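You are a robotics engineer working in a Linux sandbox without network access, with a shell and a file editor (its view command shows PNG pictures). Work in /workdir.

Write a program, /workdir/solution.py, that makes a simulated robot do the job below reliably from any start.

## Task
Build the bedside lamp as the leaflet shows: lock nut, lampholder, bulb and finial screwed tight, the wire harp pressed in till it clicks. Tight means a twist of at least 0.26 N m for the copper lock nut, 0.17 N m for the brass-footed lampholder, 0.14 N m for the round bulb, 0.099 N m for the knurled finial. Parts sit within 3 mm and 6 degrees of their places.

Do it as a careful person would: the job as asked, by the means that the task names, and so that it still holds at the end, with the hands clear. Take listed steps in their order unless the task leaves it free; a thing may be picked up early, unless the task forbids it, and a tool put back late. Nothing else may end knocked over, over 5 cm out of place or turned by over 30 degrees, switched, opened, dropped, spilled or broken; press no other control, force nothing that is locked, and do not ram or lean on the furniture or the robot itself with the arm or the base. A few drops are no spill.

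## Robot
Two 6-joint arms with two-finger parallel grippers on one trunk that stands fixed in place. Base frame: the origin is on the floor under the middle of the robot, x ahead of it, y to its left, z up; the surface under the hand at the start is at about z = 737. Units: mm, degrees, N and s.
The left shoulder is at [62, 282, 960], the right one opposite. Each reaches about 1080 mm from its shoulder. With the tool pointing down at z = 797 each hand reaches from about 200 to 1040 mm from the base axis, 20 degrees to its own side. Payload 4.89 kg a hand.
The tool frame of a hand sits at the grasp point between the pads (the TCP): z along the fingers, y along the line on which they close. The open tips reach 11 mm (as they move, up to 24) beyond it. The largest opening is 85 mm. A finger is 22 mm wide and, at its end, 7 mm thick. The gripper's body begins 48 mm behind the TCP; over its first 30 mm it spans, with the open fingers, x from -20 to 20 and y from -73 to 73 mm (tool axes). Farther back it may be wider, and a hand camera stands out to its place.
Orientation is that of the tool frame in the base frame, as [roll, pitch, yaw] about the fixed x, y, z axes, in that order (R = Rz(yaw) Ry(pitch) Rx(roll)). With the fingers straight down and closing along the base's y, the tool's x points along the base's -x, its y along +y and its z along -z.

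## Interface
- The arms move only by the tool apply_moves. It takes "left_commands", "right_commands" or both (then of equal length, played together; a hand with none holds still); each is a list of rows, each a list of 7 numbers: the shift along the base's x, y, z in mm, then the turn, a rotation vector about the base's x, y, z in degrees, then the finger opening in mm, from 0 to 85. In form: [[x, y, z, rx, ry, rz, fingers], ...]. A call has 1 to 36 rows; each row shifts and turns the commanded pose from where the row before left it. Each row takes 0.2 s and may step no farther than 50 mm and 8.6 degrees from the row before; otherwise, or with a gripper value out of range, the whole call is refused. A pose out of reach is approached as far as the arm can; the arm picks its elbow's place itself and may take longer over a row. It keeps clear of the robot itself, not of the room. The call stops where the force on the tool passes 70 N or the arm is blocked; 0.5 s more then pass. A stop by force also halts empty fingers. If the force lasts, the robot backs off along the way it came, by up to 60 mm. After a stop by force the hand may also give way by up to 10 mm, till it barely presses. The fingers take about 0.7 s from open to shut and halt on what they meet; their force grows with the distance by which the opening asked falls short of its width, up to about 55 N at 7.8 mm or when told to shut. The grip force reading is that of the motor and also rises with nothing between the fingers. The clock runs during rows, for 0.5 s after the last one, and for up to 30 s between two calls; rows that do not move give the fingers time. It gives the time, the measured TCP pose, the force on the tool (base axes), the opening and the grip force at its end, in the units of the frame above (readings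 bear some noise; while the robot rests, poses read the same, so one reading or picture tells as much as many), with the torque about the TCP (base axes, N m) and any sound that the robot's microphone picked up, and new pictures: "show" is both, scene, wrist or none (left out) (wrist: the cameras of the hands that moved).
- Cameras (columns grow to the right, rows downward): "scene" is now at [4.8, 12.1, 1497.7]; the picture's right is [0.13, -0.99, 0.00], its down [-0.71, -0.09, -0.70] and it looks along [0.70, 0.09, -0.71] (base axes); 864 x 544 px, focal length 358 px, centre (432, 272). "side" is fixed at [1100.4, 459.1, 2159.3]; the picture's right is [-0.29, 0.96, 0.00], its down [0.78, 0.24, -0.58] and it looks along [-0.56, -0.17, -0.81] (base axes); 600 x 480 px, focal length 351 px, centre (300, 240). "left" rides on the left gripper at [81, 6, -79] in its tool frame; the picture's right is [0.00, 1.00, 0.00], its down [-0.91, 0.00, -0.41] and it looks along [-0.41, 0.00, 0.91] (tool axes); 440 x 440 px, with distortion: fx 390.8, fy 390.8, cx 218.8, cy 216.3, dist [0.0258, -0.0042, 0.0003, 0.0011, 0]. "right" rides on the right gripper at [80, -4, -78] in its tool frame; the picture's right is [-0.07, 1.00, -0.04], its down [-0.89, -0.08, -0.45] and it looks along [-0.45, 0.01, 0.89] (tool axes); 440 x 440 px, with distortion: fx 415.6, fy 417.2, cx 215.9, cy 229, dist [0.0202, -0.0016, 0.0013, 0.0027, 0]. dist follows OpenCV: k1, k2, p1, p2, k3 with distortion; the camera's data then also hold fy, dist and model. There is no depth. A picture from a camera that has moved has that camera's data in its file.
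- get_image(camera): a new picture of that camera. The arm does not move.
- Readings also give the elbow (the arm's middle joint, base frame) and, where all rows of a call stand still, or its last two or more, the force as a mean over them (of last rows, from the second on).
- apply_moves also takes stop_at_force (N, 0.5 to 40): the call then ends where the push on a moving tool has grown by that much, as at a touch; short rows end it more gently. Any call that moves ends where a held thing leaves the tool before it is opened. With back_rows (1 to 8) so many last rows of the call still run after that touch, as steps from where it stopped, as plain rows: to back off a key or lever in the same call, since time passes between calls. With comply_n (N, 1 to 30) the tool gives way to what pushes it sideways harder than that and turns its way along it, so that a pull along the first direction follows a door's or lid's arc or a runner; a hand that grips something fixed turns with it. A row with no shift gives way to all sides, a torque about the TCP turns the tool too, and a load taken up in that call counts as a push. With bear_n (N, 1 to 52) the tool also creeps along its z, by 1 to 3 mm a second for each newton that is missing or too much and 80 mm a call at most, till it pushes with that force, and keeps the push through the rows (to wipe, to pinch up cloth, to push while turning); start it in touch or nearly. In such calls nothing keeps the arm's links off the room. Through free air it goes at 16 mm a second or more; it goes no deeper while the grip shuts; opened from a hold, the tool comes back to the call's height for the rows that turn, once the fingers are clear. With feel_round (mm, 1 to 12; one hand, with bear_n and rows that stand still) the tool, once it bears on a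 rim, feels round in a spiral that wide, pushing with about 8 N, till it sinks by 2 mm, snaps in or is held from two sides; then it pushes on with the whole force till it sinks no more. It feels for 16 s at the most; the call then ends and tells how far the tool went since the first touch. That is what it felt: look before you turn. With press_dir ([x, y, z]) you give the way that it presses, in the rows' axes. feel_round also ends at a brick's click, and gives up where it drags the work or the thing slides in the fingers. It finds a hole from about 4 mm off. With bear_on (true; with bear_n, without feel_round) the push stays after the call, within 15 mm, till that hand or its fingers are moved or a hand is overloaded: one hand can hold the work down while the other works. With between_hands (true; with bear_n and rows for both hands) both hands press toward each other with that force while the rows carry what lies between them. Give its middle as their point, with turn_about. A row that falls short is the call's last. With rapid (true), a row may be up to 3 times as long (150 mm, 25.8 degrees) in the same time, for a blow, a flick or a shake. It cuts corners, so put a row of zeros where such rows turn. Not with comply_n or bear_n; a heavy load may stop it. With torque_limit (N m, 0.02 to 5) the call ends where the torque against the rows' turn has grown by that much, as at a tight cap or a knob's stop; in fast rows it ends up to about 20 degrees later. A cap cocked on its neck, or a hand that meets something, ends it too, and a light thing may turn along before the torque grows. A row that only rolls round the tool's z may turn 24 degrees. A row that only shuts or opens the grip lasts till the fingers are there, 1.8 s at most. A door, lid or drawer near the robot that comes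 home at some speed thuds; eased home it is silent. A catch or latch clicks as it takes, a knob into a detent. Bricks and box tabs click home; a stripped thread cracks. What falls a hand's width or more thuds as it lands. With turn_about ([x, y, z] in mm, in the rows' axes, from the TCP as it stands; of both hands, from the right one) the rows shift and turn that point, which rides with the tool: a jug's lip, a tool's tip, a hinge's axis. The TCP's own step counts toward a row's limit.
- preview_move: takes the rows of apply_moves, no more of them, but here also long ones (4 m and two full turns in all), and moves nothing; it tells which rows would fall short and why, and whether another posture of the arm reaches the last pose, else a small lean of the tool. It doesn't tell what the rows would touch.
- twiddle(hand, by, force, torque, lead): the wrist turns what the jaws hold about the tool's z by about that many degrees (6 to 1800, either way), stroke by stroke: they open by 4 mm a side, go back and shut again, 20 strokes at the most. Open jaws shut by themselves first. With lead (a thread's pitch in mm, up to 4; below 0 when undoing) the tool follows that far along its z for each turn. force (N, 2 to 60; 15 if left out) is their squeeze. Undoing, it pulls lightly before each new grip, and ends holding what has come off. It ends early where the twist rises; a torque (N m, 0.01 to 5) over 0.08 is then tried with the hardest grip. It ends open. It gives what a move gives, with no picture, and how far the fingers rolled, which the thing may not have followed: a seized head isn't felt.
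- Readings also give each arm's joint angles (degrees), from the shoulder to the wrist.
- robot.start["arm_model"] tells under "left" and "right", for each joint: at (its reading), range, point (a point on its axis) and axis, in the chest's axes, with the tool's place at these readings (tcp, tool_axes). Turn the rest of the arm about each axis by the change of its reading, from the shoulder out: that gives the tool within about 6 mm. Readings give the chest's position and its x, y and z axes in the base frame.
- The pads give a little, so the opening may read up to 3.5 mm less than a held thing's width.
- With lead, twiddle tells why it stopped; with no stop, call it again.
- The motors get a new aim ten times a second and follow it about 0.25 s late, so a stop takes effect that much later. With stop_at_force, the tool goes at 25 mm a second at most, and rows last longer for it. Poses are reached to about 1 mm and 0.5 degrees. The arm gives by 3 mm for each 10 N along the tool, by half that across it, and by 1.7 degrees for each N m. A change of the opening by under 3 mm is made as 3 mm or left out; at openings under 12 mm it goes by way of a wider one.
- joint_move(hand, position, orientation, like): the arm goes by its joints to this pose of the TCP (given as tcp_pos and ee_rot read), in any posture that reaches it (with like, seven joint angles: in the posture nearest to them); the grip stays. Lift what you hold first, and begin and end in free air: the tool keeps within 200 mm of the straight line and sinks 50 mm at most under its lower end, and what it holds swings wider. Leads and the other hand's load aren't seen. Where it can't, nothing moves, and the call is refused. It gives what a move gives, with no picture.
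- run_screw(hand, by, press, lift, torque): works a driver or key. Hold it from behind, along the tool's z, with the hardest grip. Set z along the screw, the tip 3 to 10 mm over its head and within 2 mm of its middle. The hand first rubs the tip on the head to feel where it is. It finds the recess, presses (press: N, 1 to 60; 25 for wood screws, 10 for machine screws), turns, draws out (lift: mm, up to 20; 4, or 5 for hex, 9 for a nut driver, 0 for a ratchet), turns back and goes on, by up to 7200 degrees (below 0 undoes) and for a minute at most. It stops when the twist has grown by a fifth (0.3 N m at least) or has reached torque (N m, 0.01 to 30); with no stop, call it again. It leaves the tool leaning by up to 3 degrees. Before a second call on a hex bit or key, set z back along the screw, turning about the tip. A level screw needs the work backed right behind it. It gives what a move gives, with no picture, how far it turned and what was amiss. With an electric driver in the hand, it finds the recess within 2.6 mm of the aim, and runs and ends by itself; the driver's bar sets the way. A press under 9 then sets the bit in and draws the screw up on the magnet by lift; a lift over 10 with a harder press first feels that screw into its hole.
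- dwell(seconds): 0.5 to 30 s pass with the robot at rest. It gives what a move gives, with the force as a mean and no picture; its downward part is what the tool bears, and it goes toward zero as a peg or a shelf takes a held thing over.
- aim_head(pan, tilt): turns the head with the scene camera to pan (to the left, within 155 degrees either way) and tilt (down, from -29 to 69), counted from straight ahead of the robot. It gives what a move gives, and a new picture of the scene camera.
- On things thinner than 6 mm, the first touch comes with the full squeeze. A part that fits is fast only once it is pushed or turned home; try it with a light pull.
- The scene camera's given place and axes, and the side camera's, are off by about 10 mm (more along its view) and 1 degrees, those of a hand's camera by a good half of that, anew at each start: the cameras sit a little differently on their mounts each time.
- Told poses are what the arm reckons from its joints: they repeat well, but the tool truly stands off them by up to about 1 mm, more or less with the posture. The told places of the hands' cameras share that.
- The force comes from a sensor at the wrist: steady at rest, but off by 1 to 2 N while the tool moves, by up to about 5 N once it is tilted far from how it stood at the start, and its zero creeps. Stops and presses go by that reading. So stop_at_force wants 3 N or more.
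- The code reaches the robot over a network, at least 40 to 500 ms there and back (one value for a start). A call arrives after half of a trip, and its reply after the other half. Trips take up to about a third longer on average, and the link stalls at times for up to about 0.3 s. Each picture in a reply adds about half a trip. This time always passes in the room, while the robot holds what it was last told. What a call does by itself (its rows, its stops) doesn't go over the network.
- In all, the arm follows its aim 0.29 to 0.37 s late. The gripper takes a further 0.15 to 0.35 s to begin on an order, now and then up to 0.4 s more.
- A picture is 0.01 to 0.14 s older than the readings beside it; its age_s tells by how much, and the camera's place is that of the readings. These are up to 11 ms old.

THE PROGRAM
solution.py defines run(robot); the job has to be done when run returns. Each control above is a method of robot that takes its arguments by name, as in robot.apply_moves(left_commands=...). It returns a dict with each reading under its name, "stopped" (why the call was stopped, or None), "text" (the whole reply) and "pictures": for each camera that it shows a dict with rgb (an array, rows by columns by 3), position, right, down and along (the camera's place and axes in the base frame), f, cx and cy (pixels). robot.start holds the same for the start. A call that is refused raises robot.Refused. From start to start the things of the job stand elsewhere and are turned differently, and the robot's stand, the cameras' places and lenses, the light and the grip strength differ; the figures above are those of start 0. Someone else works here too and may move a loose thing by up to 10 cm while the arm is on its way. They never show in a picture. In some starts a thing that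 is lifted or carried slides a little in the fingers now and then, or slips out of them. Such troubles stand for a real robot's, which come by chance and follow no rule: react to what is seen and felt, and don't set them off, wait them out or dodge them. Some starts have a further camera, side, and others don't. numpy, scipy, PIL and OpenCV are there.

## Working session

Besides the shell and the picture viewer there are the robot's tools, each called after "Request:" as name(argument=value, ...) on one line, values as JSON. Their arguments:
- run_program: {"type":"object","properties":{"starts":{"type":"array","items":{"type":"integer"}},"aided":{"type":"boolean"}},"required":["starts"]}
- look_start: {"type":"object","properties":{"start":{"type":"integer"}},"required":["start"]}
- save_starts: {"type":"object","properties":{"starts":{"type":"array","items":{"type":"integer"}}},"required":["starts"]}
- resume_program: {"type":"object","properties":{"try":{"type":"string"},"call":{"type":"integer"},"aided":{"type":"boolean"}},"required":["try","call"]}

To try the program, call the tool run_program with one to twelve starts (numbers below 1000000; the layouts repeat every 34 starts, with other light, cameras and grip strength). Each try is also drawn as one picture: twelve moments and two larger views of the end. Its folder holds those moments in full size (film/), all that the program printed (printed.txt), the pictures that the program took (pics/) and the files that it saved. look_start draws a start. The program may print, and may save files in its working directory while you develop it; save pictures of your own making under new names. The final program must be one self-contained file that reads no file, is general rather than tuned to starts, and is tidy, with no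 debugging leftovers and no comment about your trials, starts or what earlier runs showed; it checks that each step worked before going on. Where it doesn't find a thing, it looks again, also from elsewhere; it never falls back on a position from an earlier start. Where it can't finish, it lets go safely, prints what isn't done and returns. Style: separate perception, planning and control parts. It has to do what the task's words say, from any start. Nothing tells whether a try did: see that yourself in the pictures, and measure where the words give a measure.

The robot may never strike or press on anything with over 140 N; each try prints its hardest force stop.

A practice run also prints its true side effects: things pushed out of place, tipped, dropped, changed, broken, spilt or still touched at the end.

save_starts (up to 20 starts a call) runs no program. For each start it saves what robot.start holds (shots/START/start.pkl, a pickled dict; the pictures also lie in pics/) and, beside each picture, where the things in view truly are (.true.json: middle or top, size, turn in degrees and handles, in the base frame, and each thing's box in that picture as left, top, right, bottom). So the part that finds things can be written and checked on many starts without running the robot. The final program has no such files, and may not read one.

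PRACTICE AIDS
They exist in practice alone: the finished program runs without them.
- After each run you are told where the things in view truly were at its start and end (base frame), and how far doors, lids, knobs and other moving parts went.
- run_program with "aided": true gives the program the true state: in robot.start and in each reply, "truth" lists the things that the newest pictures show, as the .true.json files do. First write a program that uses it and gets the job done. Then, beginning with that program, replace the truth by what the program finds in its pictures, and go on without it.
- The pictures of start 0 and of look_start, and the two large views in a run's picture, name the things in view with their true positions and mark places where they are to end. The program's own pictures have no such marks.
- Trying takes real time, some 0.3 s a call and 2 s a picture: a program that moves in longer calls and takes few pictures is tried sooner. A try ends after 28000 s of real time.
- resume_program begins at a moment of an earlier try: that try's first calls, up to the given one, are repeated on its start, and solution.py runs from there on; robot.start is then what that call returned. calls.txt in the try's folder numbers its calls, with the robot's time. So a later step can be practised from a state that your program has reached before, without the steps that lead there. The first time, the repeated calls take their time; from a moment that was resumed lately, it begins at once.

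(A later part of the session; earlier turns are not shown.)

```bash
cd /workdir && ls -la . src dev && wc -l src/* && cat /tmp/t6.out | tail -40
```

```text
.:
total 40
drwxr-xr-x  8 agent agent 4096 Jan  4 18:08 .
drwxr-xr-x 22 root  root  4096 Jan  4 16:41 ..
drwxr-xr-x  2 agent agent 4096 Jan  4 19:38 dev
drwxr-xr-x  2 agent agent 4096 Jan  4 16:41 pics
drwxr-xr-x 30 agent agent 4096 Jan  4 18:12 runs
drwxr-xr-x 42 agent agent 4096 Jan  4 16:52 shots
-rw-r--r--  1 agent agent 5377 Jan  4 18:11 solution.py
drwxr-xr-x  2 agent agent 4096 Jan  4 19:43 src
drwxr-xr-x  3 agent agent 4096 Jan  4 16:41 start0

dev:
total 10604
drwxr-xr-x 2 agent agent    4096 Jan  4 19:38 .
drwxr-xr-x 8 agent agent    4096 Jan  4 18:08 ..
-rw-r--r-- 1 agent agent    1935 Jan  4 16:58 ba0.py
-rw-r--r-- 1 agent agent    8289 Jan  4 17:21 base0.py
-rw-r--r-- 1 agent agent   79580 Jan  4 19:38 built.py
-rw-r--r-- 1 agent agent     293 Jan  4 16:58 cal005.pkl
-rw-r--r-- 1 agent agent 4428610 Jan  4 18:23 col.pkl
-rw-r--r-- 1 agent agent    3056 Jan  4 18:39 data.py
-rw-r--r-- 1 agent agent    1966 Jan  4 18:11 exp_survey.py
-rw-r--r-- 1 agent agent    1795 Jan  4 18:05 lay.py
-rw-r--r-- 1 agent agent     595 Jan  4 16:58 lg.py
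-rw-r--r-- 1 agent agent     778 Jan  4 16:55 mont.py
-rw-r--r-- 1 agent agent    1798 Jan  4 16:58 ortho.py
-rw-r--r-- 1 agent agent     277 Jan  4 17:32 pr.py
-rw-r--r-- 1 agent agent     440 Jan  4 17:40 rep.sh
-rw-r--r-- 1 agent agent     587 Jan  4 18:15 t1.py
-rw-r--r-- 1 agent agent     746 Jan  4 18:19 t2.py
-rw-r--r-- 1 agent agent    1589 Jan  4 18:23 t3.py
-rw-r--r-- 1 agent agent    2139 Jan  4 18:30 t4.py
-rw-r--r-- 1 agent agent    1215 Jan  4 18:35 t5.py
-rw-r--r-- 1 agent agent    5033 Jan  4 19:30 t6.py
-rw-r--r-- 1 agent agent    1270 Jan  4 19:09 t7.py
-rw-r--r-- 1 agent agent    1512 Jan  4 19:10 t8.py
-rw-r--r-- 1 agent agent     846 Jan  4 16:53 tab.py
-rw-r--r-- 1 agent agent    3802 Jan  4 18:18 tune.py
-rw-r--r-- 1 agent agent 2040615 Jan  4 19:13 v.png
-rw-r--r-- 1 agent agent 4182610 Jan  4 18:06 v1.png

src:
total 132
drwxr-xr-x 2 agent agent  4096 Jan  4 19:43 .
drwxr-xr-x 8 agent agent  4096 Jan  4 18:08 ..
-rw-r--r-- 1 agent agent  3753 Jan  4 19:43 00_head.py
-rw-r--r-- 1 agent agent 16883 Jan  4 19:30 10_models.py
-rw-r--r-- 1 agent agent 37110 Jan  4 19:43 20_perception.py
-rw-r--r-- 1 agent agent 25763 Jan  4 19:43 30_planning.py
-rw-r--r-- 1 agent agent 10465 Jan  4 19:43 40_control.py
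-rw-r--r-- 1 agent agent 20479 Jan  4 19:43 50_job.py
   128 src/00_head.py
   354 src/10_models.py
   721 src/20_perception.py
   509 src/30_planning.py
   250 src/40_control.py
   429 src/50_job.py
  2391 total
34 cuL45 baR45 riR40 [730,96] baR50 riR-35 coL45 slL10 saL35 nuL10 laR55>R0 buR-40 haR40 shL5 fiR105>L-85>t24L0 38s
35 cuR-5>R40 baR45 riR40 baR50 riR25(77) coL35 slR0 saR0 nuL20 laR115>R50>R0 buR65 haR40 shL10 fiR-80>t24L0 43s
36 [768,222] cuR40 baL40 riL40 baR50 riR30 coL30 slL20 saL10 nuL0 laL-90>t24L0 buL45 haR40 shL0 fiR-85>t24L0 30s
37 [743,103] cuL40 baL45 riL40 baL50 riR45 coL-40 sl saL0 nuL15 laL60>t8L0 buL-30 haR40 shL40 fiR-85>t24L0 30s
38 cuR40(116) baR45 riR40 baR50 [732,177] riL-20 coR35 slL10 saL0 nuL0 laR50>L0 buR30 haR40 shL0 fiL-80>t24L0 33s
39 cuL40 baR45 [719,74] riR40 baR50 riR-20 coR45 slR0 saR0 nuL35 laL40>L0 buR35 haR45 shL30 fiR129~FAIL[964. -25.] 32s
40 cuR40 baL45 riL40 baL50 riL20 coL30 [682,-24] slL0 saL0 nuR0 laL-65>t8R0 buR-70 haR-5 shL25 fiL110>L-80>t24R0 36s
41 [716,113] cuL40 baR45 riL40 baR50 riL30 coR45 slL0 saR20 nuL0 laL-55>R0 buL-20 haR45 shL0 fiR-85>t24L0 31s
42 cuR40 baR45 riL40 baL50 riR30 coL45 slR20 xlaR-55> xbuR92> xbuR120> [728,105] saR0 nuL15 laR-50>R0 buL55 haR40 shL0 fiR-80>t24L0 38s
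43 cuR40 baL45 [751,-143] riL35 baL-35 riL15 coR25 slR0 saR40h1 nuR0 laL-55>R0 buR69 haR0 shL30 fiL105>L-80>t24R0 31s
44 cuL40 baR45 riL40 baR50 riL-25 coR20 slL0 xlaL120> [683,174] saR0 nuR0 laR50>L0 buR79 haR40 shL0 fiR-80>t24L-5>L0 38s
45 cuR45 baR45 [757,149] riR5>L40 baR50 riR35 coR30(76) slL0 saL0 nuL0 la{L35>R-70~}{L35>R-60>}L-50>L0 buL-57 haR45 shL5 fiR-80>t16L0 49s
46 cuR40 baL40 riL40 baL40 riL20 [707,49] coL30 slL0 saR0 nuR0 laL-45>L0 buR72 haR40 shL0 fiL135>L-85>t24L0 38s
47 cuL40 baR45 [685,158] riL-35 baL35 riL30 co{L45>R15>}L30 slL0 saL0 nuL0 laL-60>R0 buL-20 haR40 shL0 fi 32s
```

```bash
cd /workdir && cat src/00_head.py src/10_models.py
```

```text
"""Builds the bedside lamp with a two-armed robot.

Sections: geometry, models (parts, hand, arm), perception, planning, control and the job.
Units are mm, degrees, N and N m; poses are in the robot's base frame unless said otherwise.
"""
import copy
import heapq
import itertools
from collections import Counter
from dataclasses import dataclass, field, replace
from functools import cached_property, lru_cache, partial

import cv2
import numpy as np
from scipy.optimize import least_squares
from scipy.spatial.distance import cdist
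from scipy.spatial.transform import Rotation

# ======================================================================================
# Geometry
# ======================================================================================

X, Y, Z = np.eye(3)


def first(pair):
    return pair[0]


def unit(v):
    v = np.asarray(v, float)
    return v / (np.linalg.norm(v, axis=-1, keepdims=True) + 1e-12)


def length(v):
    return np.linalg.norm(v, axis=-1)


def turn(vector):
    """Rotation matrix of a rotation vector given in degrees."""
    return cv2.Rodrigues(np.radians(np.asarray(vector, float)))[0]


def turn_vector(matrix):
    return Rotation.from_matrix(matrix).as_rotvec(degrees=True)


def angle_between(a, b):
    return np.degrees(np.arctan2(length(np.cross(a, b)), np.dot(a, b)))


def swing(a, b):
    """The smallest rotation that takes direction a to direction b."""
    axis = np.cross(a, b)
    if length(axis) < 1e-9:
        axis = np.cross(a, X if abs(unit(a)[0]) < 0.9 else Y)
    return turn(unit(axis) * angle_between(a, b))


def heading(yaw):
    return np.array([np.cos(np.radians(yaw)), np.sin(np.radians(yaw)), 0.0])


def bearing(v):
    return np.degrees(np.arctan2(v[1], v[0]))


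def wrap(angle, period=360):
    return (angle + period / 2) % period - period / 2


class Pose:
    """A place p and an orientation R."""

    def __init__(self, p=(0, 0, 0), R=None):
        self.p = np.array(p, float)
        self.R = np.eye(3) if R is None else R

    def __matmul__(self, other):
        return Pose(self.p + self.R @ other.p, self.R @ other.R)

    def __call__(self, points):
        return np.asarray(points) @ self.R.T + self.p

    @property
    def inverse(self):
        return Pose(-self.p @ self.R, self.R.T)

    @property
    def axis(self):
        return self.R[:, 2]

    def shifted(self, shift):
        return Pose(self.p + shift, self.R)

    def turned(self, rotation, about):
        return Pose(about + rotation @ (self.p - about), rotation @ self.R)


def tool_axes(yaw, tilt=0.0):
    """A hand that closes level; tilt > 0 leans it with its camera below, < 0 with it above."""
    return turn(Z * yaw) @ turn(-Y * tilt) @ np.diag([-1.0, 1.0, -1.0])


def tool_yaw(pose):
    return bearing(pose.R[:, 1]) - 90


class Leg:
    """A straight move of the tool that turns about the vertical by `spin` on the way."""

    def __init__(self, start, end, spin=None):
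        self.start, self.end = start, end
        self.spin = wrap(tool_yaw(end) - tool_yaw(start)) if spin is None else spin
        self.lean = turn_vector(turn(-Z * self.spin) @ end.R @ start.R.T)

    def at(self, share):
        R = turn(Z * self.spin * share) @ turn(self.lean * share) @ self.start.R
        return Pose(self.start.p + share * (self.end.p - self.start.p), R)

    def steps(self, shift, angle):
        """How many steps of at most this shift and angle the move takes."""
        return max(length(self.end.p - self.start.p) / shift, length(self.lean + Z * self.spin) / angle)

    @cached_property
    def plumb(self):
        """Whether it only goes up or down."""
        return length((self.end.p - self.start.p)[:2]) < 4 and length(self.lean + Z * self.spin) < 2.5


# ======================================================================================
# Models: the parts
# ======================================================================================

GRAIN = 2.5  # spacing of the sample points on a shape

# How each material looks beside the grey mat: log(red / green), log(blue / green), log(brightness).
MATERIALS = {
    'brass': (0.18, -0.56, -0.2), 'maple': (0.12, -0.28, 0.05), 'walnut': (0.24, -0.18, -0.7),
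    'copper': (0.42, -0.31, -0.25), 'teal': (-0.52, 0.08, -0.55), 'linen': (0.04, -0.1, -0.2),
    'beech': (0.2, -0.28, -0.05), 'white': (0.0, 0.01, 0.5), 'steel': (0.0, -0.01, 0.15),
    'black': (-0.01, 0.04, -0.95),
}
MATERIAL_NAMES = [*MATERIALS, 'hole']


def _shares(size):
    count = max(1, int(np.ceil(size / GRAIN)))
    return (np.arange(count) + 0.5) / count


def lathe(profile, material, pose=Pose(), sides=32, stretch=(1, 1, 1)):
    """Edge and surface samples of a turned solid.

    The profile is a closed loop of (radius, height[, material from here on]) that runs out
    along the bottom, up the outside and back along the top; the closing piece is the bore.
    Where a material is named, a line shows. An edge sample holds its place, its span, the normals
    of its two faces and whether it is a line; a surface sample its place, area vector and material.
    """
    ring = np.array([heading((k + 0.5) * 360 / sides) for k in range(sides)])
    grid = pose(np.array([(ring * v[0] + Z * v[1]) * stretch for v in profile]))
    above = np.roll(grid, -1, 0)
    beside, opposite = np.roll(grid, -1, 1), np.roll(above, -1, 1)
    areas = np.cross(opposite - grid, above - beside) / 2
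    normals = unit(areas)
    paints = list(itertools.accumulate(profile, lambda last, v: v[2] if len(v) > 2 else last, initial=material))[1:]
    paints[-1] = 'hole'
    edges, skin = [], []
    bore = len(profile) - 1
    for i in range(len(profile)):
        rim = (beside[i], normals[min(i, bore - 1)], normals[max(i - 1, 0)], len(profile[i]) > 2 or i in (0, bore))
        rib = (above[i], normals[i], np.roll(normals[i], 1, 0), False)
        for end, first, second, seam in (rim, rib) if i < bore else (rim,):
            span = end - grid[i]
            sharp = seam | ((first * second).sum(1) < 0.72)
            shares = _shares(length(span).max())
            edges += [np.c_[grid[i] + s * span, span / len(shares), first, second, sharp] for s in shares if span.any()]
        across = max(length(beside[i] - grid[i]).max(), length(opposite[i] - above[i]).max())
        cells = list(itertools.product(_shares(length(above[i] - grid[i]).max()), _shares(across)))
        for a, b in cells if across else ():
            points = (1 - a) * ((1 - b) * grid[i] + b * beside[i]) + a * ((1 - b) * above[i] + b * opposite[i])
            skin.append(np.c_[points, areas[i] / len(cells), np.full(sides, MATERIAL_NAMES.index(paints[i]))])
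    return np.vstack(edges), np.vstack(skin)


def tube(bore, radius, low, high, material, pose=Pose(), **options):
    return lathe([(bore, low), (radius, low), (radius, high), (bore, high)], material, pose, **options)


def box(low, high, material):
    half = (np.array(high) - low) / 2
    middle = Pose((half + low) * [1, 1, 0])
    return tube(0, 2 ** 0.5, low[2], high[2], material, middle, sides=4, stretch=(half[0], half[1], 1))


def wire(points, radius, material):
    points = np.array(points, float)
    pieces = []
        edges, skin = tube(0, radius, 0, length(b - a), material, Pose(a, swing(Z, b - a)), sides=10)
        pieces.append((edges[abs(unit(edges[:, 3:6]) @ unit(b - a)) > 0.9], skin))
    return pieces


def arc(radius, centre, low, high, count=10):
    """Profile points of a sphere between two heights."""
    angles = np.linspace(*np.arcsin((np.array([low, high]) - centre) / radius), count)
    return [(round(radius * np.cos(a), 3), centre + radius * np.sin(a)) for a in angles]


class Shape:
    """Solids joined into one body, at the kit's nominal size."""

    def __init__(self, *solids):
        self.edges = np.vstack([edges for edges, _ in solids])
        self.skin = skin = np.vstack([skin for _, skin in solids])
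        self.points = skin[:, :3]
        outside = length(skin[:, 3:6]) * (skin[:, 6] < len(MATERIALS))
        self.spots = skin[np.sort(np.random.default_rng(0).choice(len(skin), 400, p=outside / outside.sum()))]
        self.middle = (self.edges[:, :3].min(0) + self.edges[:, :3].max(0)) / 2
        self.height = self.edges[:, 2].max()
        self.reach = length(self.points - self.middle).max()

    def solid(self, pose=Pose()):
        """The shape as one solid of a larger body."""
        edges, skin = self.edges.copy(), self.skin.copy()
        for table, width in ((edges, 12), (skin, 6)):
            table[:, :width] = (table[:, :width].reshape(-1, 3) @ pose.R.T).reshape(-1, width)
            table[:, :3] += pose.p
        return edges, skin


BORE = 5.45
FOOT_RADIUS, FOOT_HEIGHT, ROD_RADIUS, ROD_TOP = 62, 22, 4.9, 189.5
SOCKET_X, SOCKET_TOP = 36, 16
HARP_HUB, HARP_TOP = 124.5, 135
SHADE_HUB = 92
GLOBE_RADIUS, GLOBE_CENTRE = 22.6, 47.8

FOOT = Shape(lathe([(0, 0), (FOOT_RADIUS, 0), (FOOT_RADIUS, 11), (48, 18), (25, FOOT_HEIGHT),
                    (ROD_RADIUS, FOOT_HEIGHT, 'brass'), (ROD_RADIUS, ROD_TOP), (0, ROD_TOP)], 'walnut', sides=48))
CUP = Shape(lathe([(BORE, 0), (28, 0), (28, 7.6), (20, 10), (11, 12), (BORE, 12)], 'brass'))
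BARREL = Shape(lathe([(BORE, 0), (19.2, 0), (24, 7.4), (24, 20.6), (19.2, 28), (BORE, 28)], 'maple'))
RING = Shape(lathe([(BORE, 0), (14.3, 0), (14.3, 7.2), (13.6, 8), (BORE, 8)], 'brass'))
BALL = Shape(lathe([(BORE, 0), *arc(26.1, 22, 0, 44), (BORE, 44)], 'teal'))
CONE = Shape(lathe([(BORE, 0), (21, 0), (21, 8.7), (11.9, 26), (BORE, 26)], 'walnut'))
SLEEVE = Shape(tube(BORE, 10, 0, 14, 'black'))
NUT = Shape(tube(5.15, 11.4, 0, 10, 'copper'))
SADDLE = Shape(tube(BORE, 10.4, 0, 9, 'steel'), box((8, -6.3, 0), (42.2, 6.3, 2.8), 'steel'),
               box((-42.2, -6.3, 0), (-8, 6.3, 2.8), 'steel'),
               *(tube(2.55, 6.3, 2.8, SOCKET_TOP, 'steel', Pose(X * x), sides=20) for x in (-SOCKET_X, SOCKET_X)))
HOLDER = Shape(lathe([(5.1, 0), (12.5, 0), (15.5, 4), (15.5, 9, 'white'), (15.5, 42), (7.5, 42)], 'brass'))
BULB = Shape(lathe([(0, 0), (2.9, 0), (4.5, 2.5), (4.5, 13), (7.1, 18), (8.1, 24.8, 'white'),
                    *arc(GLOBE_RADIUS, GLOBE_CENTRE, 28.5, 70, 13), (0, 70.4)], 'steel'))
FINIAL = Shape(lathe([(3.1, 0), (9, 0), (9, 8.5), (3.8, 12.3), (6.8, 16.8), (6.8, 19.8), (0, 27.7)], 'brass', sides=20))
HARP_BOW = ((SOCKET_X, 0), (35.7, 26), (42, 64), (34.9, 97.7), (29.2, 104.9), (9, 119.3))
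HARP = Shape(tube(0, 9, 115.3, HARP_HUB, 'brass', sides=20), tube(0, 2.8, HARP_HUB, HARP_TOP, 'brass', sides=12),
             *(piece for side in (-1, 1) for piece in wire([(side * x, 0, z) for x, z in HARP_BOW], 1.9, 'brass')))
BLOCK = Shape(box((-82, -18, 0), (82, 18, 31), 'beech'))
SHADE = Shape(lathe([(72, 0), (74, 0), (74, 5.5, 'linen'), (50, 89, 'teal'), (49.6, 96), (46.7, 96)], 'teal', sides=48),
              tube(3.65, 11, SHADE_HUB - 3, SHADE_HUB, 'brass', sides=20),
              *(piece for yaw in (0, 120, 240)
                for piece in wire([heading(yaw) * r + Z * (SHADE_HUB - 1) for r in (11, 48)], 1.9, 'brass')))
HARP_IN_BLOCK = (-30.5, 0, 4)
LEAFLET_LENGTH = 350


@dataclass(eq=False)
class Hold:
    """A round stretch of a part on which the pads can bear: its width and the ends of its axis."""
    width: float
    ends: np.ndarray
    cost: float = 0


def waist(width, low, high, x=0, cost=0):
    return Hold(width, np.array([(x, 0, low), (x, 0, high)]), cost)


@dataclass(eq=False)
class Kind:
    """A kind of part. Its own z is up on the finished lamp."""
    name: str
    shape: Shape
    holds: list = field(default_factory=lambda: [waist(0, 0, 0)])
    squeeze: float = 85  # by how much less than its width the fingers are asked to close
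    rests: tuple = (0,)  # tilts in which it is laid out
    fallen: tuple = ()  # further tilts in which it may come to rest
    period: int = 0  # turn about z after which it looks the same; 0 if round
    reversible: bool = False  # the same either way up
    rolls: tuple = ()  # if it is a sphere: the tilts worth trying
    perches: bool = False  # sits so loosely on its thread that it is started before it is let go


KINDS = {kind.name: kind for kind in (
    Kind('foot', FOOT, [waist(10, 172, 189)]),
    Kind('block', BLOCK, period=180),
    Kind('cup', CUP, [waist(54, 0, 7.6)], fallen=(90, 162, 180)),
    Kind('barrel', BARREL, [waist(46, 7.4, 20.6)], fallen=(90,), reversible=True),
    Kind('ring', RING, [waist(28.5, 0, 8)], fallen=(90,), reversible=True),
    Kind('ball', BALL, [waist(50, 18, 26)], fallen=(45, 90), reversible=True, rolls=(0, 30, 45, 60, 75, 90)),
    Kind('cone', CONE, [waist(40, 0, 8.7)], fallen=(90, 118, 180)),
    Kind('sleeve', SLEEVE, [waist(19, 0, 14)], fallen=(90,), reversible=True),
    Kind('saddle', SADDLE, [waist(20, 0, 9), *(waist(12.6, 0, SOCKET_TOP, x, 40) for x in (-SOCKET_X, SOCKET_X))],
         fallen=(90, 180), period=180),
    Kind('nut', NUT, [waist(23, 0, 10)], fallen=(90,), reversible=True),
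    Kind('lampholder', HOLDER, [waist(31, 20, 40)], rests=(90,), fallen=(0, 180), perches=True),
    Kind('bulb', BULB, [waist(45, GLOBE_CENTRE - 4, GLOBE_CENTRE + 4)], squeeze=5, rests=(71, 105),
         rolls=(54, 71, 88, 105)),
    Kind('harp', HARP, [waist(18, 115.3, HARP_HUB), waist(5.6, HARP_HUB, HARP_TOP, cost=25)], fallen=(86,), period=180),
    Kind('shade', SHADE, [Hold(4, np.outer((19, 35), heading(yaw)) + Z * (SHADE_HUB - 1)) for yaw in (0, 120, 240)],
         period=120),
    Kind('finial', FINIAL, [waist(17.8, 0, 8.5)], squeeze=5, rests=(100,), fallen=(0,), perches=True),
)}


@dataclass
class Thread:
    pitch: float
    travel: float  # from where the part rests when it is set on, down to its seat
    tight: float  # the twist that the task asks for


@dataclass
class Step:
    """One panel of the leaflet. Heights are those of the part's underside over the table."""
    kind: Kind
    seat: float
    entry: float = ROD_TOP  # where it first meets what it goes on
    thread: Thread = None

    @property
    def landing(self):
        return self.seat + (self.thread.travel if self.thread else 0)


STEPS = [Step(KINDS[name], *rest) for name, *rest in (
    ('cup', 22), ('barrel', 34), ('ring', 62), ('ball', 70), ('ring', 114), ('cone', 122), ('sleeve', 148),
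    ('saddle', 162),
    ('nut', 171, ROD_TOP, Thread(1.0, 7.2, 0.26)),
    ('lampholder', 182.8, ROD_TOP, Thread(1.0, 4.4, 0.17)),
    ('bulb', 206.6, 225, Thread(2.8, 7.8, 0.14)),
    ('harp', 165.4, 162 + SOCKET_TOP),
    ('shade', 202.4, 213),
    ('finial', 293.4, 300.5, Thread(1.0, 6.5, 0.099)),
)]


class Thing:
    """A part of some kind, at a pose and a scale."""

    def __init__(self, kind, pose, scale):
        self.kind, self.shape, self.pose, self.scale = kind, kind.shape, pose, scale
        self.middle = self.place(self.shape.middle)
        self.handle = self.place(kind.holds[0].ends.mean(0))
        self.reach = self.shape.reach * scale

    def place(self, points):
        return self.pose(np.asarray(points) * self.scale)

    @cached_property
    def points(self):
        return self.place(self.shape.points)

    @cached_property
    def footprint(self):
        return cv2.convexHull(self.points[:, :2].astype('f'))

    @property
    def tilt(self):
        return angle_between(self.pose.axis, Z)

    @property
    def lying(self):
        return abs(self.pose.axis[2]) < 0.95

    def at(self, pose):
        return Thing(self.kind, pose, self.scale)

    def resting(self, spot):
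        """The thing with its middle over the spot and its lowest point at the spot's height."""
        low = self.place(self.shape.edges[:, :3])[:, 2].min()
        return self.at(self.pose.shifted(spot - np.r_[self.middle[:2], low]))

    def flipped(self):
        return self.at(self.pose.turned(turn(self.pose.R[:, 0] * 180), self.middle))


# ======================================================================================
# Models: the robot
# ======================================================================================

SIDES = {'left': 1, 'right': -1}
WIDE_OPEN = 85
PAD_HALF, PAD_LENGTH, PAD_THICK = 11, 37, 7
ARM_BASE = np.array([60.0, 420.0, 960.0])  # of the left arm; the right one is its mirror image
UPPER_ARM, FOREARM, WRIST_SIDE, WRIST_LINK, HAND_LENGTH = 425, 392, 134, 100, 242
JOINT_RANGE = np.array([(-60, 80), (-40, 105), (14, 150), (20, 215), (22, 142), (-172, 172)])  # as far as used
HAND_SPHERES = np.array([(0, 0, -5, 45), (0, 0, -60, 72), (0, 0, -110, 62), (0, 0, -180, 52), (82, 0, -95, 34)])
HAND_CAMERA = np.array([80, 0, -77])
HAND_GAZE = np.array([-0.37, 0, 0.93])  # the middle of what the camera sees beside the fingers
LINK_RADIUS = 50


def fingertip(opening):
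    """How far beyond the tool's centre point the fingers reach."""
    return -33 + np.sqrt(57 ** 2 - (opening / 2 - 6) ** 2)


def finger_boxes(opening):
    """Opposite corners of the pads, of their backs and of the last joints."""
    tip, half = fingertip(opening), opening / 2
    return [((-x, side * half, tip - far), (x, side * (half + thick), tip - near))
            for x, thick, near, far in ((PAD_HALF, PAD_THICK, 0, PAD_LENGTH), (PAD_HALF, 14, 7, 45), (19, 30, 40, 55))
            for side in (-1, 1)]


def box_points(boxes, spacing):
    """Points on the faces of boxes."""
    points = []
    for corners in boxes:
        lines = [np.linspace(a, b, int(abs(b - a) / spacing) + 2) for a, b in zip(*corners)]
        grid = np.stack(np.meshgrid(*lines), -1).reshape(-1, 3)
        points.append(grid[((grid == corners[0]) | (grid == corners[1])).any(1)])
    return np.vstack(points)


HAND_POINTS = np.vstack([
    [38 * heading(yaw) - Z * back for yaw in range(0, 360, 12) for back in range(96, 225, 9)],  # the body
    box_points([((-20, -26, -62), (20, 26, -48)), ((-20, -38, -78), (20, 38, -62)),
                ((-31, -42, -100), (31, 42, -78)),  # the palm
                ((-58, -20, -120), (-30, 20, -81)), ((36, -12, -140), (80, 12, -108)),  # the plug and the bracket
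                ((64, -21, -112), (88, 21, -74)), ((80, -21, -112), (101, 21, -80))], 9)])  # the camera


@lru_cache(maxsize=None)
def finger_points(opening):
    """Points on the fingers and on the outer links that drive them."""
    boxes, tip = finger_boxes(opening), fingertip(opening)
    crank = np.radians(33) - np.arcsin((opening / 2 - 6) / 57)
    knuckle = (37 + 32 * np.cos(crank), -82 + 32 * np.sin(crank))
    links = np.vstack([np.linspace((opening / 2 + 31, tip - 47), knuckle, 8), np.linspace(knuckle, (42, -98), 5)])
    return np.vstack([box_points(boxes[:4], 4), box_points(boxes[4:], 7),
                      [(x, side * y, z) for y, z in links for side in (-1, 1) for x in (-14, -7, 0, 7, 14)]])


@dataclass
class Posture:
    joints: np.ndarray
    links: np.ndarray  # centres of the spheres that hold the forearm and the wrist
    tool: Pose

    @property
    def spheres(self):
        return np.vstack([np.c_[self.links, np.full(len(self.links), LINK_RADIUS)],
                          np.c_[self.tool(HAND_SPHERES[:, :3]), HAND_SPHERES[:, 3]]])


def shoulder(hand):
    return ARM_BASE * [1, SIDES[hand], 1]


def posture(hand, tool, slack=0):
    """The arm's elbow-up posture for a tool pose, or None if that is out of the joints' range."""
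    mirror = np.array([1, SIDES[hand], 1])
    z, x = tool.axis * mirror, tool.R[:, 0] * mirror
    wrist = tool.p * mirror - HAND_LENGTH * z - ARM_BASE
    swivel = bearing(wrist) + np.degrees(np.arcsin(min(WRIST_SIDE / length(wrist[:2]), 1)))
    out, side = heading(swivel), heading(swivel + 90)
    pitch = np.arctan2(-z[2], z @ out)
    link = np.sin(pitch) * out + np.cos(pitch) * Z
    ahead, up = (wrist - WRIST_LINK * link) @ out, wrist[2] - WRIST_LINK * link[2]
    bend = np.arccos(np.clip((ahead ** 2 + up ** 2 - UPPER_ARM ** 2 - FOREARM ** 2) / (2 * UPPER_ARM * FOREARM), -1, 1))
    lift = np.arctan2(ahead, up) - np.arctan2(FOREARM * np.sin(bend), UPPER_ARM + FOREARM * np.cos(bend))
    roll = np.arctan2(np.linalg.det([link, x, z]), -link @ x)
    joints = np.r_[-swivel, np.degrees([lift, bend, lift + bend + np.pi / 2 - pitch, np.arccos(-z @ side), roll])]
    if (joints < JOINT_RANGE[:, 0] - slack).any() or (joints > JOINT_RANGE[:, 1] + slack).any():
        return None
    elbow, end = UPPER_ARM * (np.sin(lift) * out + np.cos(lift) * Z), ahead * out + up * Z
    links = [end + (elbow - end) * share for share in (1, 0.8, 0.6, 0.4, 0.2, 0)]
    links += [end - side * WRIST_SIDE / 2, wrist - 115 * link, wrist - 50 * link, wrist - 15 * z]
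    return Posture(joints, (np.array(links) + ARM_BASE) * mirror, tool)
```

```bash
cd /workdir && sed -n 1,400p src/20_perception.py
```

```text
# ======================================================================================
# Perception
# ======================================================================================

LIKELY, SURE = 0.12, 0.27  # scores from which a find counts at all, and from which it needs no second look
CONFIRMED = 0.2  # the score wanted of a close look
BACKED = 0.16  # the backing from which a fitted outline is believed
APPARENT_SCALE = 0.995  # blurred edges make a part look this much smaller than it is


class Camera:
    """What has been learnt about one hand camera: its mounting error and its colour cast."""

    def __init__(self):
        self.mount = Pose()
        self.grey = np.log([90.0, 90.0, 90.0])


class View:
    """One picture of a hand camera, with the maps that models are compared with."""

    DARK = 8.0  # grey levels added before ratios are taken, so that noise in the dark counts little

    def __init__(self, picture, camera, tool, opening, load=None):
        self.camera, self.tool = camera, tool
        self.rgb = np.ascontiguousarray(picture['rgb'])
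        self.size = np.array(self.rgb.shape[1::-1])
        self.told = Pose(picture['position'], Rotation.from_matrix(
            np.c_[picture['right'], picture['down'], picture['along']]).as_matrix())
        self.focal = np.array([picture['f'], picture.get('fy', picture['f'])])
        self.centre = np.array([picture['cx'], picture['cy']])
        self.distortion = np.array(picture.get('dist', np.zeros(5)), float)
        self.colour = np.log(cv2.GaussianBlur(self.rgb.astype('f'), (0, 0), 1.0) + self.DARK)
        self.slopes = self._slopes()
        self.clear = self._beside_fingers(opening)
        self.covers = [Cover(load, self)] if load else []

    @property
    def pose(self):
        return self.told @ self.camera.mount

    def from_tool(self):
        """The same view in the frame of its hand, for a look at what that carries."""
        view = copy.copy(self)
        view.told, view.tool, view.covers = self.tool.inverse @ self.told, Pose(), []
        return view

    def _slopes(self):
        """Slopes along both picture axes of brightness and two hues, in units of a faint edge."""
        smooth = cv2.GaussianBlur(self.rgb.astype('f'), (0, 0), 0.7)
        bands = smooth @ np.array([[0.33, 0.7, -0.4], [0.34, -0.7, -0.4], [0.33, 0.0, 0.8]], 'f')
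        slopes = [cv2.Sobel(bands, -1, *order, scale=1 / 8) for order in ((1, 0), (0, 1))]
        noise = np.percentile(abs(slopes[0][::3, ::3]), 35, axis=(0, 1)).astype('f') / 0.45
        level = cv2.GaussianBlur(bands[..., 0], (0, 0), 3)[..., None]
        faint = np.hypot(3.5 * noise, 0.018 * (level + self.DARK))
        return [slope / faint for slope in slopes]

    def _beside_fingers(self, opening):
        clear = np.ones(self.rgb.shape[:2], np.uint8)
        for corners in finger_boxes(opening):
            pixels, _ = self.project(self.tool(list(itertools.product(*zip(*corners)))))
            cv2.fillConvexPoly(clear, cv2.convexHull(pixels.astype(np.int32)), 0)
        return clear

    def project(self, points):
        """Pixels and depths of points."""
        pose = self.pose
        local = (points - pose.p) @ pose.R
        x, y = (local[:, :2] / np.maximum(local[:, 2:], 5)).T
        k1, k2, p1, p2, k3 = self.distortion
        r2 = np.minimum(x * x + y * y, 1.2)
        gain = 1 + r2 * (k1 + r2 * (k2 + r2 * k3)) + 2 * np.clip(p1 * y + p2 * x, -0.01, 0.01)
        return np.c_[x * gain + p2 * r2, y * gain + p1 * r2] * self.focal + self.centre, local[:, 2]

    def rays(self, pixels):
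        """Directions of pixels in the camera's own axes."""
        matrix = np.array([[self.focal[0], 0, self.centre[0]], [0, self.focal[1], self.centre[1]], [0, 0, 1]])
        flat = cv2.undistortPoints(np.asarray(pixels, float).reshape(-1, 1, 2), matrix, self.distortion)[:, 0]
        return np.c_[flat, np.ones(len(flat))]

    def on_level(self, pixels, height):
        """Where the pixels' rays come down to a height."""
        pose = self.pose
        rays = self.rays(pixels) @ pose.R.T
        return pose.p + rays * ((height - pose.p[2]) / np.minimum(rays[:, 2:], -0.05))

    def shows(self, pixels):
        inside = ((pixels > 2) & (pixels < self.size - 3)).all(1)
        u, v = (pixels * inside[:, None]).astype(int).T
        return inside & (self.clear[v, u] > 0)

    def frames(self, thing):
        """Whether some of the thing may lie within the picture."""
        pixels, depth = self.project(thing.middle[None])
        margin = 0.7 * thing.reach * self.focal / max(depth[0], 20)
        return depth[0] > 20 and (abs(pixels[0] - self.size / 2) < self.size / 2 + margin).all()


def sample(image, pixels):
    grid = pixels.astype('f').reshape(len(pixels), -1, 2)
    values = cv2.remap(image, grid, None, cv2.INTER_LINEAR, borderMode=cv2.BORDER_REPLICATE)
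    return values.reshape(*pixels.shape[:-1], -1)


class Cover:
    """A coarse depth picture of one thing, which tells what the thing hides in a view."""

    def __init__(self, thing, view):
        pixels, depth = view.project(thing.points)
        self.cell = max(1.0, 1.2 * GRAIN * view.focal[0] / max(np.percentile(depth, 10), 40))
        self.limits = np.clip([pixels.min(0), pixels.max(0)], 0, view.size) + np.array([[-2], [2]]) * self.cell
        size = self._cells(self.limits[1:])
        nearest = np.full((size[0][0] + 1, size[1][0] + 1), 1e6, 'f')
        np.minimum.at(nearest, self._cells(pixels[depth > 5]), depth[depth > 5].astype('f'))
        self.nearest = nearest
        self.inner = cv2.dilate(nearest, np.ones((3, 3)))

    def _cells(self, pixels):
        return tuple(((np.clip(pixels, *self.limits) - self.limits[0]) / self.cell).astype(int).T)

    def hides(self, pixels, depth, own=False):
        return depth > (self.inner if own else self.nearest)[self._cells(pixels)] + (1.5 if own else 5)


def in_sight(thing, view, points, covers):
    """Pixels of points of the thing, and which of them nothing hides."""
    pixels, depth = view.project(points)
    seen = view.shows(pixels) & (depth > 20) & ~Cover(thing, view).hides(pixels, depth, own=True)
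    for cover in covers:
        seen &= ~cover.hides(pixels, depth)
    return pixels, seen


def facing_edges(thing, view):
    """The edge samples of the thing's shape that are its contour, or creases turned to the camera."""
    edges = thing.shape.edges
    sight = thing.pose.inverse(view.pose.p) / thing.scale - edges[:, :3]
    one, other = (np.einsum('ij,ij->i', edges[:, k:k + 3], sight) > 0 for k in (6, 9))
    return edges[(one != other) | (one & (edges[:, 12] > 0))]


def facing_skin(thing, view):
    """Spots on the thing that are turned to the camera, their apparent sizes and their materials."""
    spots = thing.shape.spots
    points = thing.place(spots[:, :3])
    facing = (unit(spots[:, 3:6]) @ thing.pose.R.T * unit(view.pose.p - points)).sum(1)
    return points[facing > 0.3], facing[facing > 0.3], spots[facing > 0.3, 6].astype(int)


class Outline:
    """The edges that a thing would show in a view."""

    def __init__(self, thing, view, covers=()):
        edges = facing_edges(thing, view)
        self.edges = edges[in_sight(thing, view, thing.place(edges[:, :3]), covers)[1]]
        self.view = view
        self.follow(thing)

    def follow(self, thing):
        self.points = thing.place(self.edges[:, :3])
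        self.pixels, self.depth = self.view.project(self.points)
        along = self.view.project(thing.place(self.edges[:, :3] + self.edges[:, 3:6]))[0] - self.pixels
        self.weights = length(along)
        self.normals = unit(along)[:, ::-1] * [1, -1]

    def slopes(self, offsets):
        """Squared slope of the picture across and along each edge, at offsets across it."""
        pixels = self.pixels[:, None] + self.normals[:, None] * offsets[:, None]
        su, sv = (sample(slope, pixels) for slope in self.view.slopes)
        nu, nv = self.normals.T[..., None, None]
        return ((su * nu + sv * nv) ** 2).sum(2), ((sv * nu - su * nv) ** 2).sum(2)

    def support(self):
        """For each edge sample, how clearly the picture shows an edge there (-1 to 1)."""
        across, along = self.slopes(np.zeros(1))
        return ((across - 2 * along) / (across + 2 * along + 1))[:, 0]

    def gaps(self, reach):
        """Offsets in pixels to the most fitting edges of the picture, and how far to trust each."""
        offsets = np.arange(-reach - 1, reach + 1.1, 0.5)
        across, along = self.slopes(offsets)
        strength = np.sqrt(across)
        left, middle, right = strength[:, :-2], strength[:, 1:-1], strength[:, 2:]
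        clarity = np.maximum((across - 3 * along) / (across + 3 * along + 2), 0)[:, 1:-1]
        merit = clarity * ((middle >= left) & (middle > right)) * np.exp(-0.5 * (offsets[1:-1] / reach) ** 2)
        best = (np.arange(len(merit)), merit.argmax(1))
        bend = np.maximum(2 * middle[best] - left[best] - right[best], 1e-6)
        return offsets[1:-1][best[1]] + np.clip(0.25 * (right[best] - left[best]) / bend, -0.3, 0.3), merit[best]

    def pull(self):
        """Pixels that each sample moves across its edge for a millimetre along each base axis."""
        pose = self.view.pose
        slant = (self.normals * (self.pixels - self.view.centre)).sum(1)
        return np.c_[self.normals * self.view.focal, -slant] / self.depth[:, None] @ pose.R.T


@dataclass
class Freedom:
    """How far a fit may be expected to move a thing: mm along and degrees about three axes."""
    shift: tuple
    turn: tuple = (0, 0, 0)
    scale: float = 0.0
    axes: np.ndarray = field(default_factory=lambda: np.eye(3))
    pivot: np.ndarray = None


class Sight:
    """Views together with the known things that may hide something in them."""

    def __init__(self, views, others=()):
        self.views, self.others, self._covers = list(views), list(others), {}

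    def of(self, thing):
        """The views that may show the thing, each with the covers that may lie before it."""
        for view in self.views:
            if view.frames(thing):
                eye = view.pose.p
                ray = unit(thing.middle - eye)
                before = [other for other in self.others
                          if length(np.cross(other.middle - eye, ray)) < other.reach + thing.reach]
                for other in before:
                    if (view, other) not in self._covers:
                        self._covers[view, other] = Cover(other, view)
                yield view, view.covers + [self._covers[view, other] for other in before]

    def fit(self, thing, freedom, reaches=(4, 2.5, 1.5)):
        """The thing moved so that its outline lies on the edges of the pictures."""
        spread = np.r_[freedom.shift, np.radians(freedom.turn), freedom.scale]
        pivot = thing.middle if freedom.pivot is None else freedom.pivot
        moved = np.zeros(7)
        for reach in reaches:
            outlines = [Outline(thing, view, covers) for view, covers in self.of(thing)]
            outlines = [outline for outline in outlines if len(outline.points) > 5]
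            for _ in range(2 if outlines else 0):
                rows = []
                for outline in outlines:
                    outline.follow(thing)
                    gaps, trust = outline.gaps(reach)
                    pull = outline.pull()
                    rows.append(np.c_[pull @ freedom.axes, np.cross(outline.points - pivot, pull) @ freedom.axes,
                                      ((outline.points - thing.pose.p) * pull).sum(1), gaps, trust * outline.weights])
                rows = np.vstack(rows)
                step = robust_step(rows[:, :7] * spread, rows[:, 7], rows[:, 8] / 8, reach / 2.5, moved)
                moved += step
                step = step * spread
                shift = freedom.axes @ step[:3]
                pose = thing.pose.turned(turn(freedom.axes @ np.degrees(step[3:6])), pivot).shifted(shift)
                thing, pivot = Thing(thing.kind, pose, thing.scale * (1 + step[6])), pivot + shift
        return thing

    def evidence(self, thing):
        """For each view: how much of the thing is in sight, how well edges agree, how well colours agree."""
        rows = []
        for view, covers in self.of(thing):
            outline = Outline(thing, view, covers)
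            points, areas, paints = facing_skin(thing, view)
            pixels, seen = in_sight(thing, view, points, covers)
            if len(outline.points) > 5 and seen.sum() > 3:
                colours = agreement(hues(sample(view.colour, pixels[seen]) - view.camera.grey), paints[seen])
                rows.append(((areas[seen].sum() / areas.sum()) ** 2,
                             np.average(outline.support(), weights=outline.weights + 1e-9),
                             np.average(colours, weights=areas[seen])))
        return np.array(rows).reshape(-1, 3)

    def hue(self, thing):
        """How well the colours agree on as much of the thing as is in sight, up to 1."""
        shares, _, colours = self.evidence(thing).T
        return shares @ colours / (shares.sum() + 1e-9)

    def backing(self, thing):
        """How well the pictures bear out as much of the thing's outline as is in sight, up to 1."""
        outlines = [Outline(thing, view, covers) for view, covers in self.of(thing)]
        outlines = [outline for outline in outlines if len(outline.points) > 5]
        return sum(o.weights @ o.support() for o in outlines) / (sum(o.weights.sum() for o in outlines) + 30)

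    def track(self, thing, freedom, good=0.4, tries=10):
        """Like fit, but also from other starts within the freedom until a fit is good; with its backing."""
        fitted = self.fit(thing, freedom)
        best = (self.backing(fitted) + 0.02, fitted)
        chance = np.random.default_rng(0).normal(size=(tries, 6)) * np.r_[freedom.shift, freedom.turn]
        for jump in [np.zeros(6), *chance]:
            pivot = thing.middle if freedom.pivot is None else freedom.pivot
            start = thing.pose.turned(turn(freedom.axes @ jump[3:]), pivot).shifted(freedom.axes @ jump[:3])
            fitted = self.fit(thing.at(start), freedom, (12, 6, 3, 1.5))
            best = max(best, (self.backing(fitted), fitted), key=first)
            if best[0] > good:
                break
        return best

    def score(self, thing):
        """How sure it is that the thing is there, from 0 to about 0.7."""
        shares, edges, colours = self.evidence(thing).T
        return (shares * np.maximum(edges, 0) * colours).sum() / (shares.sum() + 0.15)


def robust_step(slopes, gaps, weights, tolerance, moved):
    """Least squares that discounts stray gaps, with a unit prior on the sum of all steps."""
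    step = np.zeros(slopes.shape[1])
    for width in (3 * tolerance, 1.5 * tolerance, tolerance, tolerance):
        weighted = slopes.T * (weights / (1 + ((gaps - slopes @ step) / width) ** 2) ** 2)
        step = np.linalg.solve(weighted @ slopes + np.eye(len(step)), weighted @ gaps - moved)
    return step


def calibrate(camera, views):
    """Finds the camera's mounting error from spots seen in several views; returns the spots in space."""
    sift = cv2.SIFT_create(900, contrastThreshold=0.015)
    spots = []
    for view in views:
        grey = cv2.cvtColor(view.rgb, cv2.COLOR_RGB2GRAY)
        grey = cv2.convertScaleAbs(grey, alpha=200 / max(np.percentile(grey, 99), 20))
        keys, marks = sift.detectAndCompute(grey, cv2.erode(view.clear, np.ones((25, 25))))
        if len(keys) > 8:
            spots.append((view.told, view.rays(np.array([key.pt for key in keys]) - 0.25), marks))
    pairs = [(i, j, spots[i][1][best.queryIdx], spots[j][1][best.trainIdx])
             for i, j in itertools.combinations(range(len(spots)), 2) if length(spots[i][0].p - spots[j][0].p) > 30
             for best, second in cv2.BFMatcher().knnMatch(spots[i][2], spots[j][2], k=2)
             if best.distance < 0.72 * second.distance]
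    if len(pairs) < 40:
        return np.zeros((0, 3))
    first, second, rays_a, rays_b = map(np.array, zip(*pairs))
    axes, places = np.array([s[0].R for s in spots]), np.array([s[0].p for s in spots])

    def crossing(error):
        """By how many pixels each pair of rays misses, where it crosses and how far ahead."""
        R, p = axes @ turn(error[3:]), places + axes @ error[:3]
        a, b = np.einsum('nij,nj->ni', R[first], rays_a), np.einsum('nij,nj->ni', R[second], rays_b)
        normal, base = np.cross(a, b), p[second] - p[first]
        size = length(normal) + 1e-9
        ta, tb = ((np.cross(base, ray) * normal).sum(1) / size ** 2 for ray in (b, a))
        miss = (base * normal).sum(1) / size / np.hypot(ta, tb) * views[0].focal[0]
        return miss, p[first] + a * ta[:, None], np.minimum(ta, tb)

    error = np.zeros(6)
    miss, _, ahead = crossing(error)
    likely = (abs(miss) < 25) & (ahead > 80)
    for tolerance in (4, 1.2, 0.4):
        error = least_squares(lambda e: np.r_[crossing(e)[0][likely], e / [20, 20, 25, 2, 2, 2]],
                              error, loss='cauchy', f_scale=tolerance).x
    camera.mount = Pose(error[:3], turn(error[3:]))
    miss, points, ahead = crossing(error)
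    return points[(abs(miss) < 0.6) & (ahead > 80)]


def hues(colour):
    """Log colours as log(red/green), log(blue/green) and log brightness."""
    return colour @ np.array([[1, 0, 0.33], [-1, -1, 0.5], [0, 1, 0.17]], 'f')


def balance(camera, views):
    """Takes the commonest near-neutral colour in the views, the mat's, for the camera's grey."""
    colours = np.vstack([cv2.blur(view.colour, (5, 5))[::6, ::6][view.clear[::6, ::6] > 0] for view in views])
    tints = hues(colours)[:, :2]
    near = cdist(tints[::len(tints) // 200], tints) < 0.04
    votes = near.sum(1) * np.exp(-(length(tints[::len(tints) // 200]) / 0.4) ** 2)
    camera.grey = np.median(colours[near[votes.argmax()]], axis=0)


def agreement(seen, paints):
    """How well hues agree with materials, from 0 to 1. Gloss and shade change a tint's strength most."""
    wanted = np.array(list(MATERIALS.values()), 'f')[paints]
    off = seen - wanted
    strength = length(wanted[..., :2])
    paler = (off[..., :2] * wanted[..., :2]).sum(-1) / strength
    other = (off[..., :2] ** 2).sum(-1) - paler ** 2
    distance = paler ** 2 / (0.045 ** 2 + (0.3 * strength) ** 2) + other / (0.03 + 0.05 * strength) ** 2
    return np.exp(-(distance + (off[..., 2] / 0.45) ** 2) / 8)


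def resting_axes(kind, tilts):
    """The orientations to try for a kind that rests at these tilts."""
    for tilt in tilts:
        period = (kind.period or 1) if tilt in (0, 180) else 360
        step = np.clip(450 / kind.shape.reach, 6, 30) * (2 if kind.rolls else 1)
        for yaw in np.arange(0, period, step):
            yield turn(Z * yaw) @ turn(X * tilt)


def evenly(weights, count):
    """Indices of so many samples, spread by their weights."""
    return np.searchsorted(np.cumsum(weights), (np.arange(count) + 0.5) / count * weights.sum())


class Scanner:
    """Slides the look that a resting thing would have over one view, tile by tile, at half size."""

    TILE, PAD, DIRECTIONS = 44, 110, 12

    def __init__(self, view):
        self.view = view
        su, sv = view.slopes
        tensor = np.dstack([(su * su - sv * sv).sum(2), (2 * su * sv).sum(2), (su * su + sv * sv).sum(2) + 1])
        tensor = cv2.GaussianBlur(tensor, (0, 0), 1.0)[::2, ::2]
        clear = view.clear[::2, ::2]
        angles = np.arange(self.DIRECTIONS) * 2 * np.pi / self.DIRECTIONS
        maps = [np.maximum((tensor[..., 0] * np.cos(a) + tensor[..., 1] * np.sin(a)) / tensor[..., 2], -0.6)
                for a in angles]
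        seen = hues(view.colour[::2, ::2] - view.camera.grey)
```

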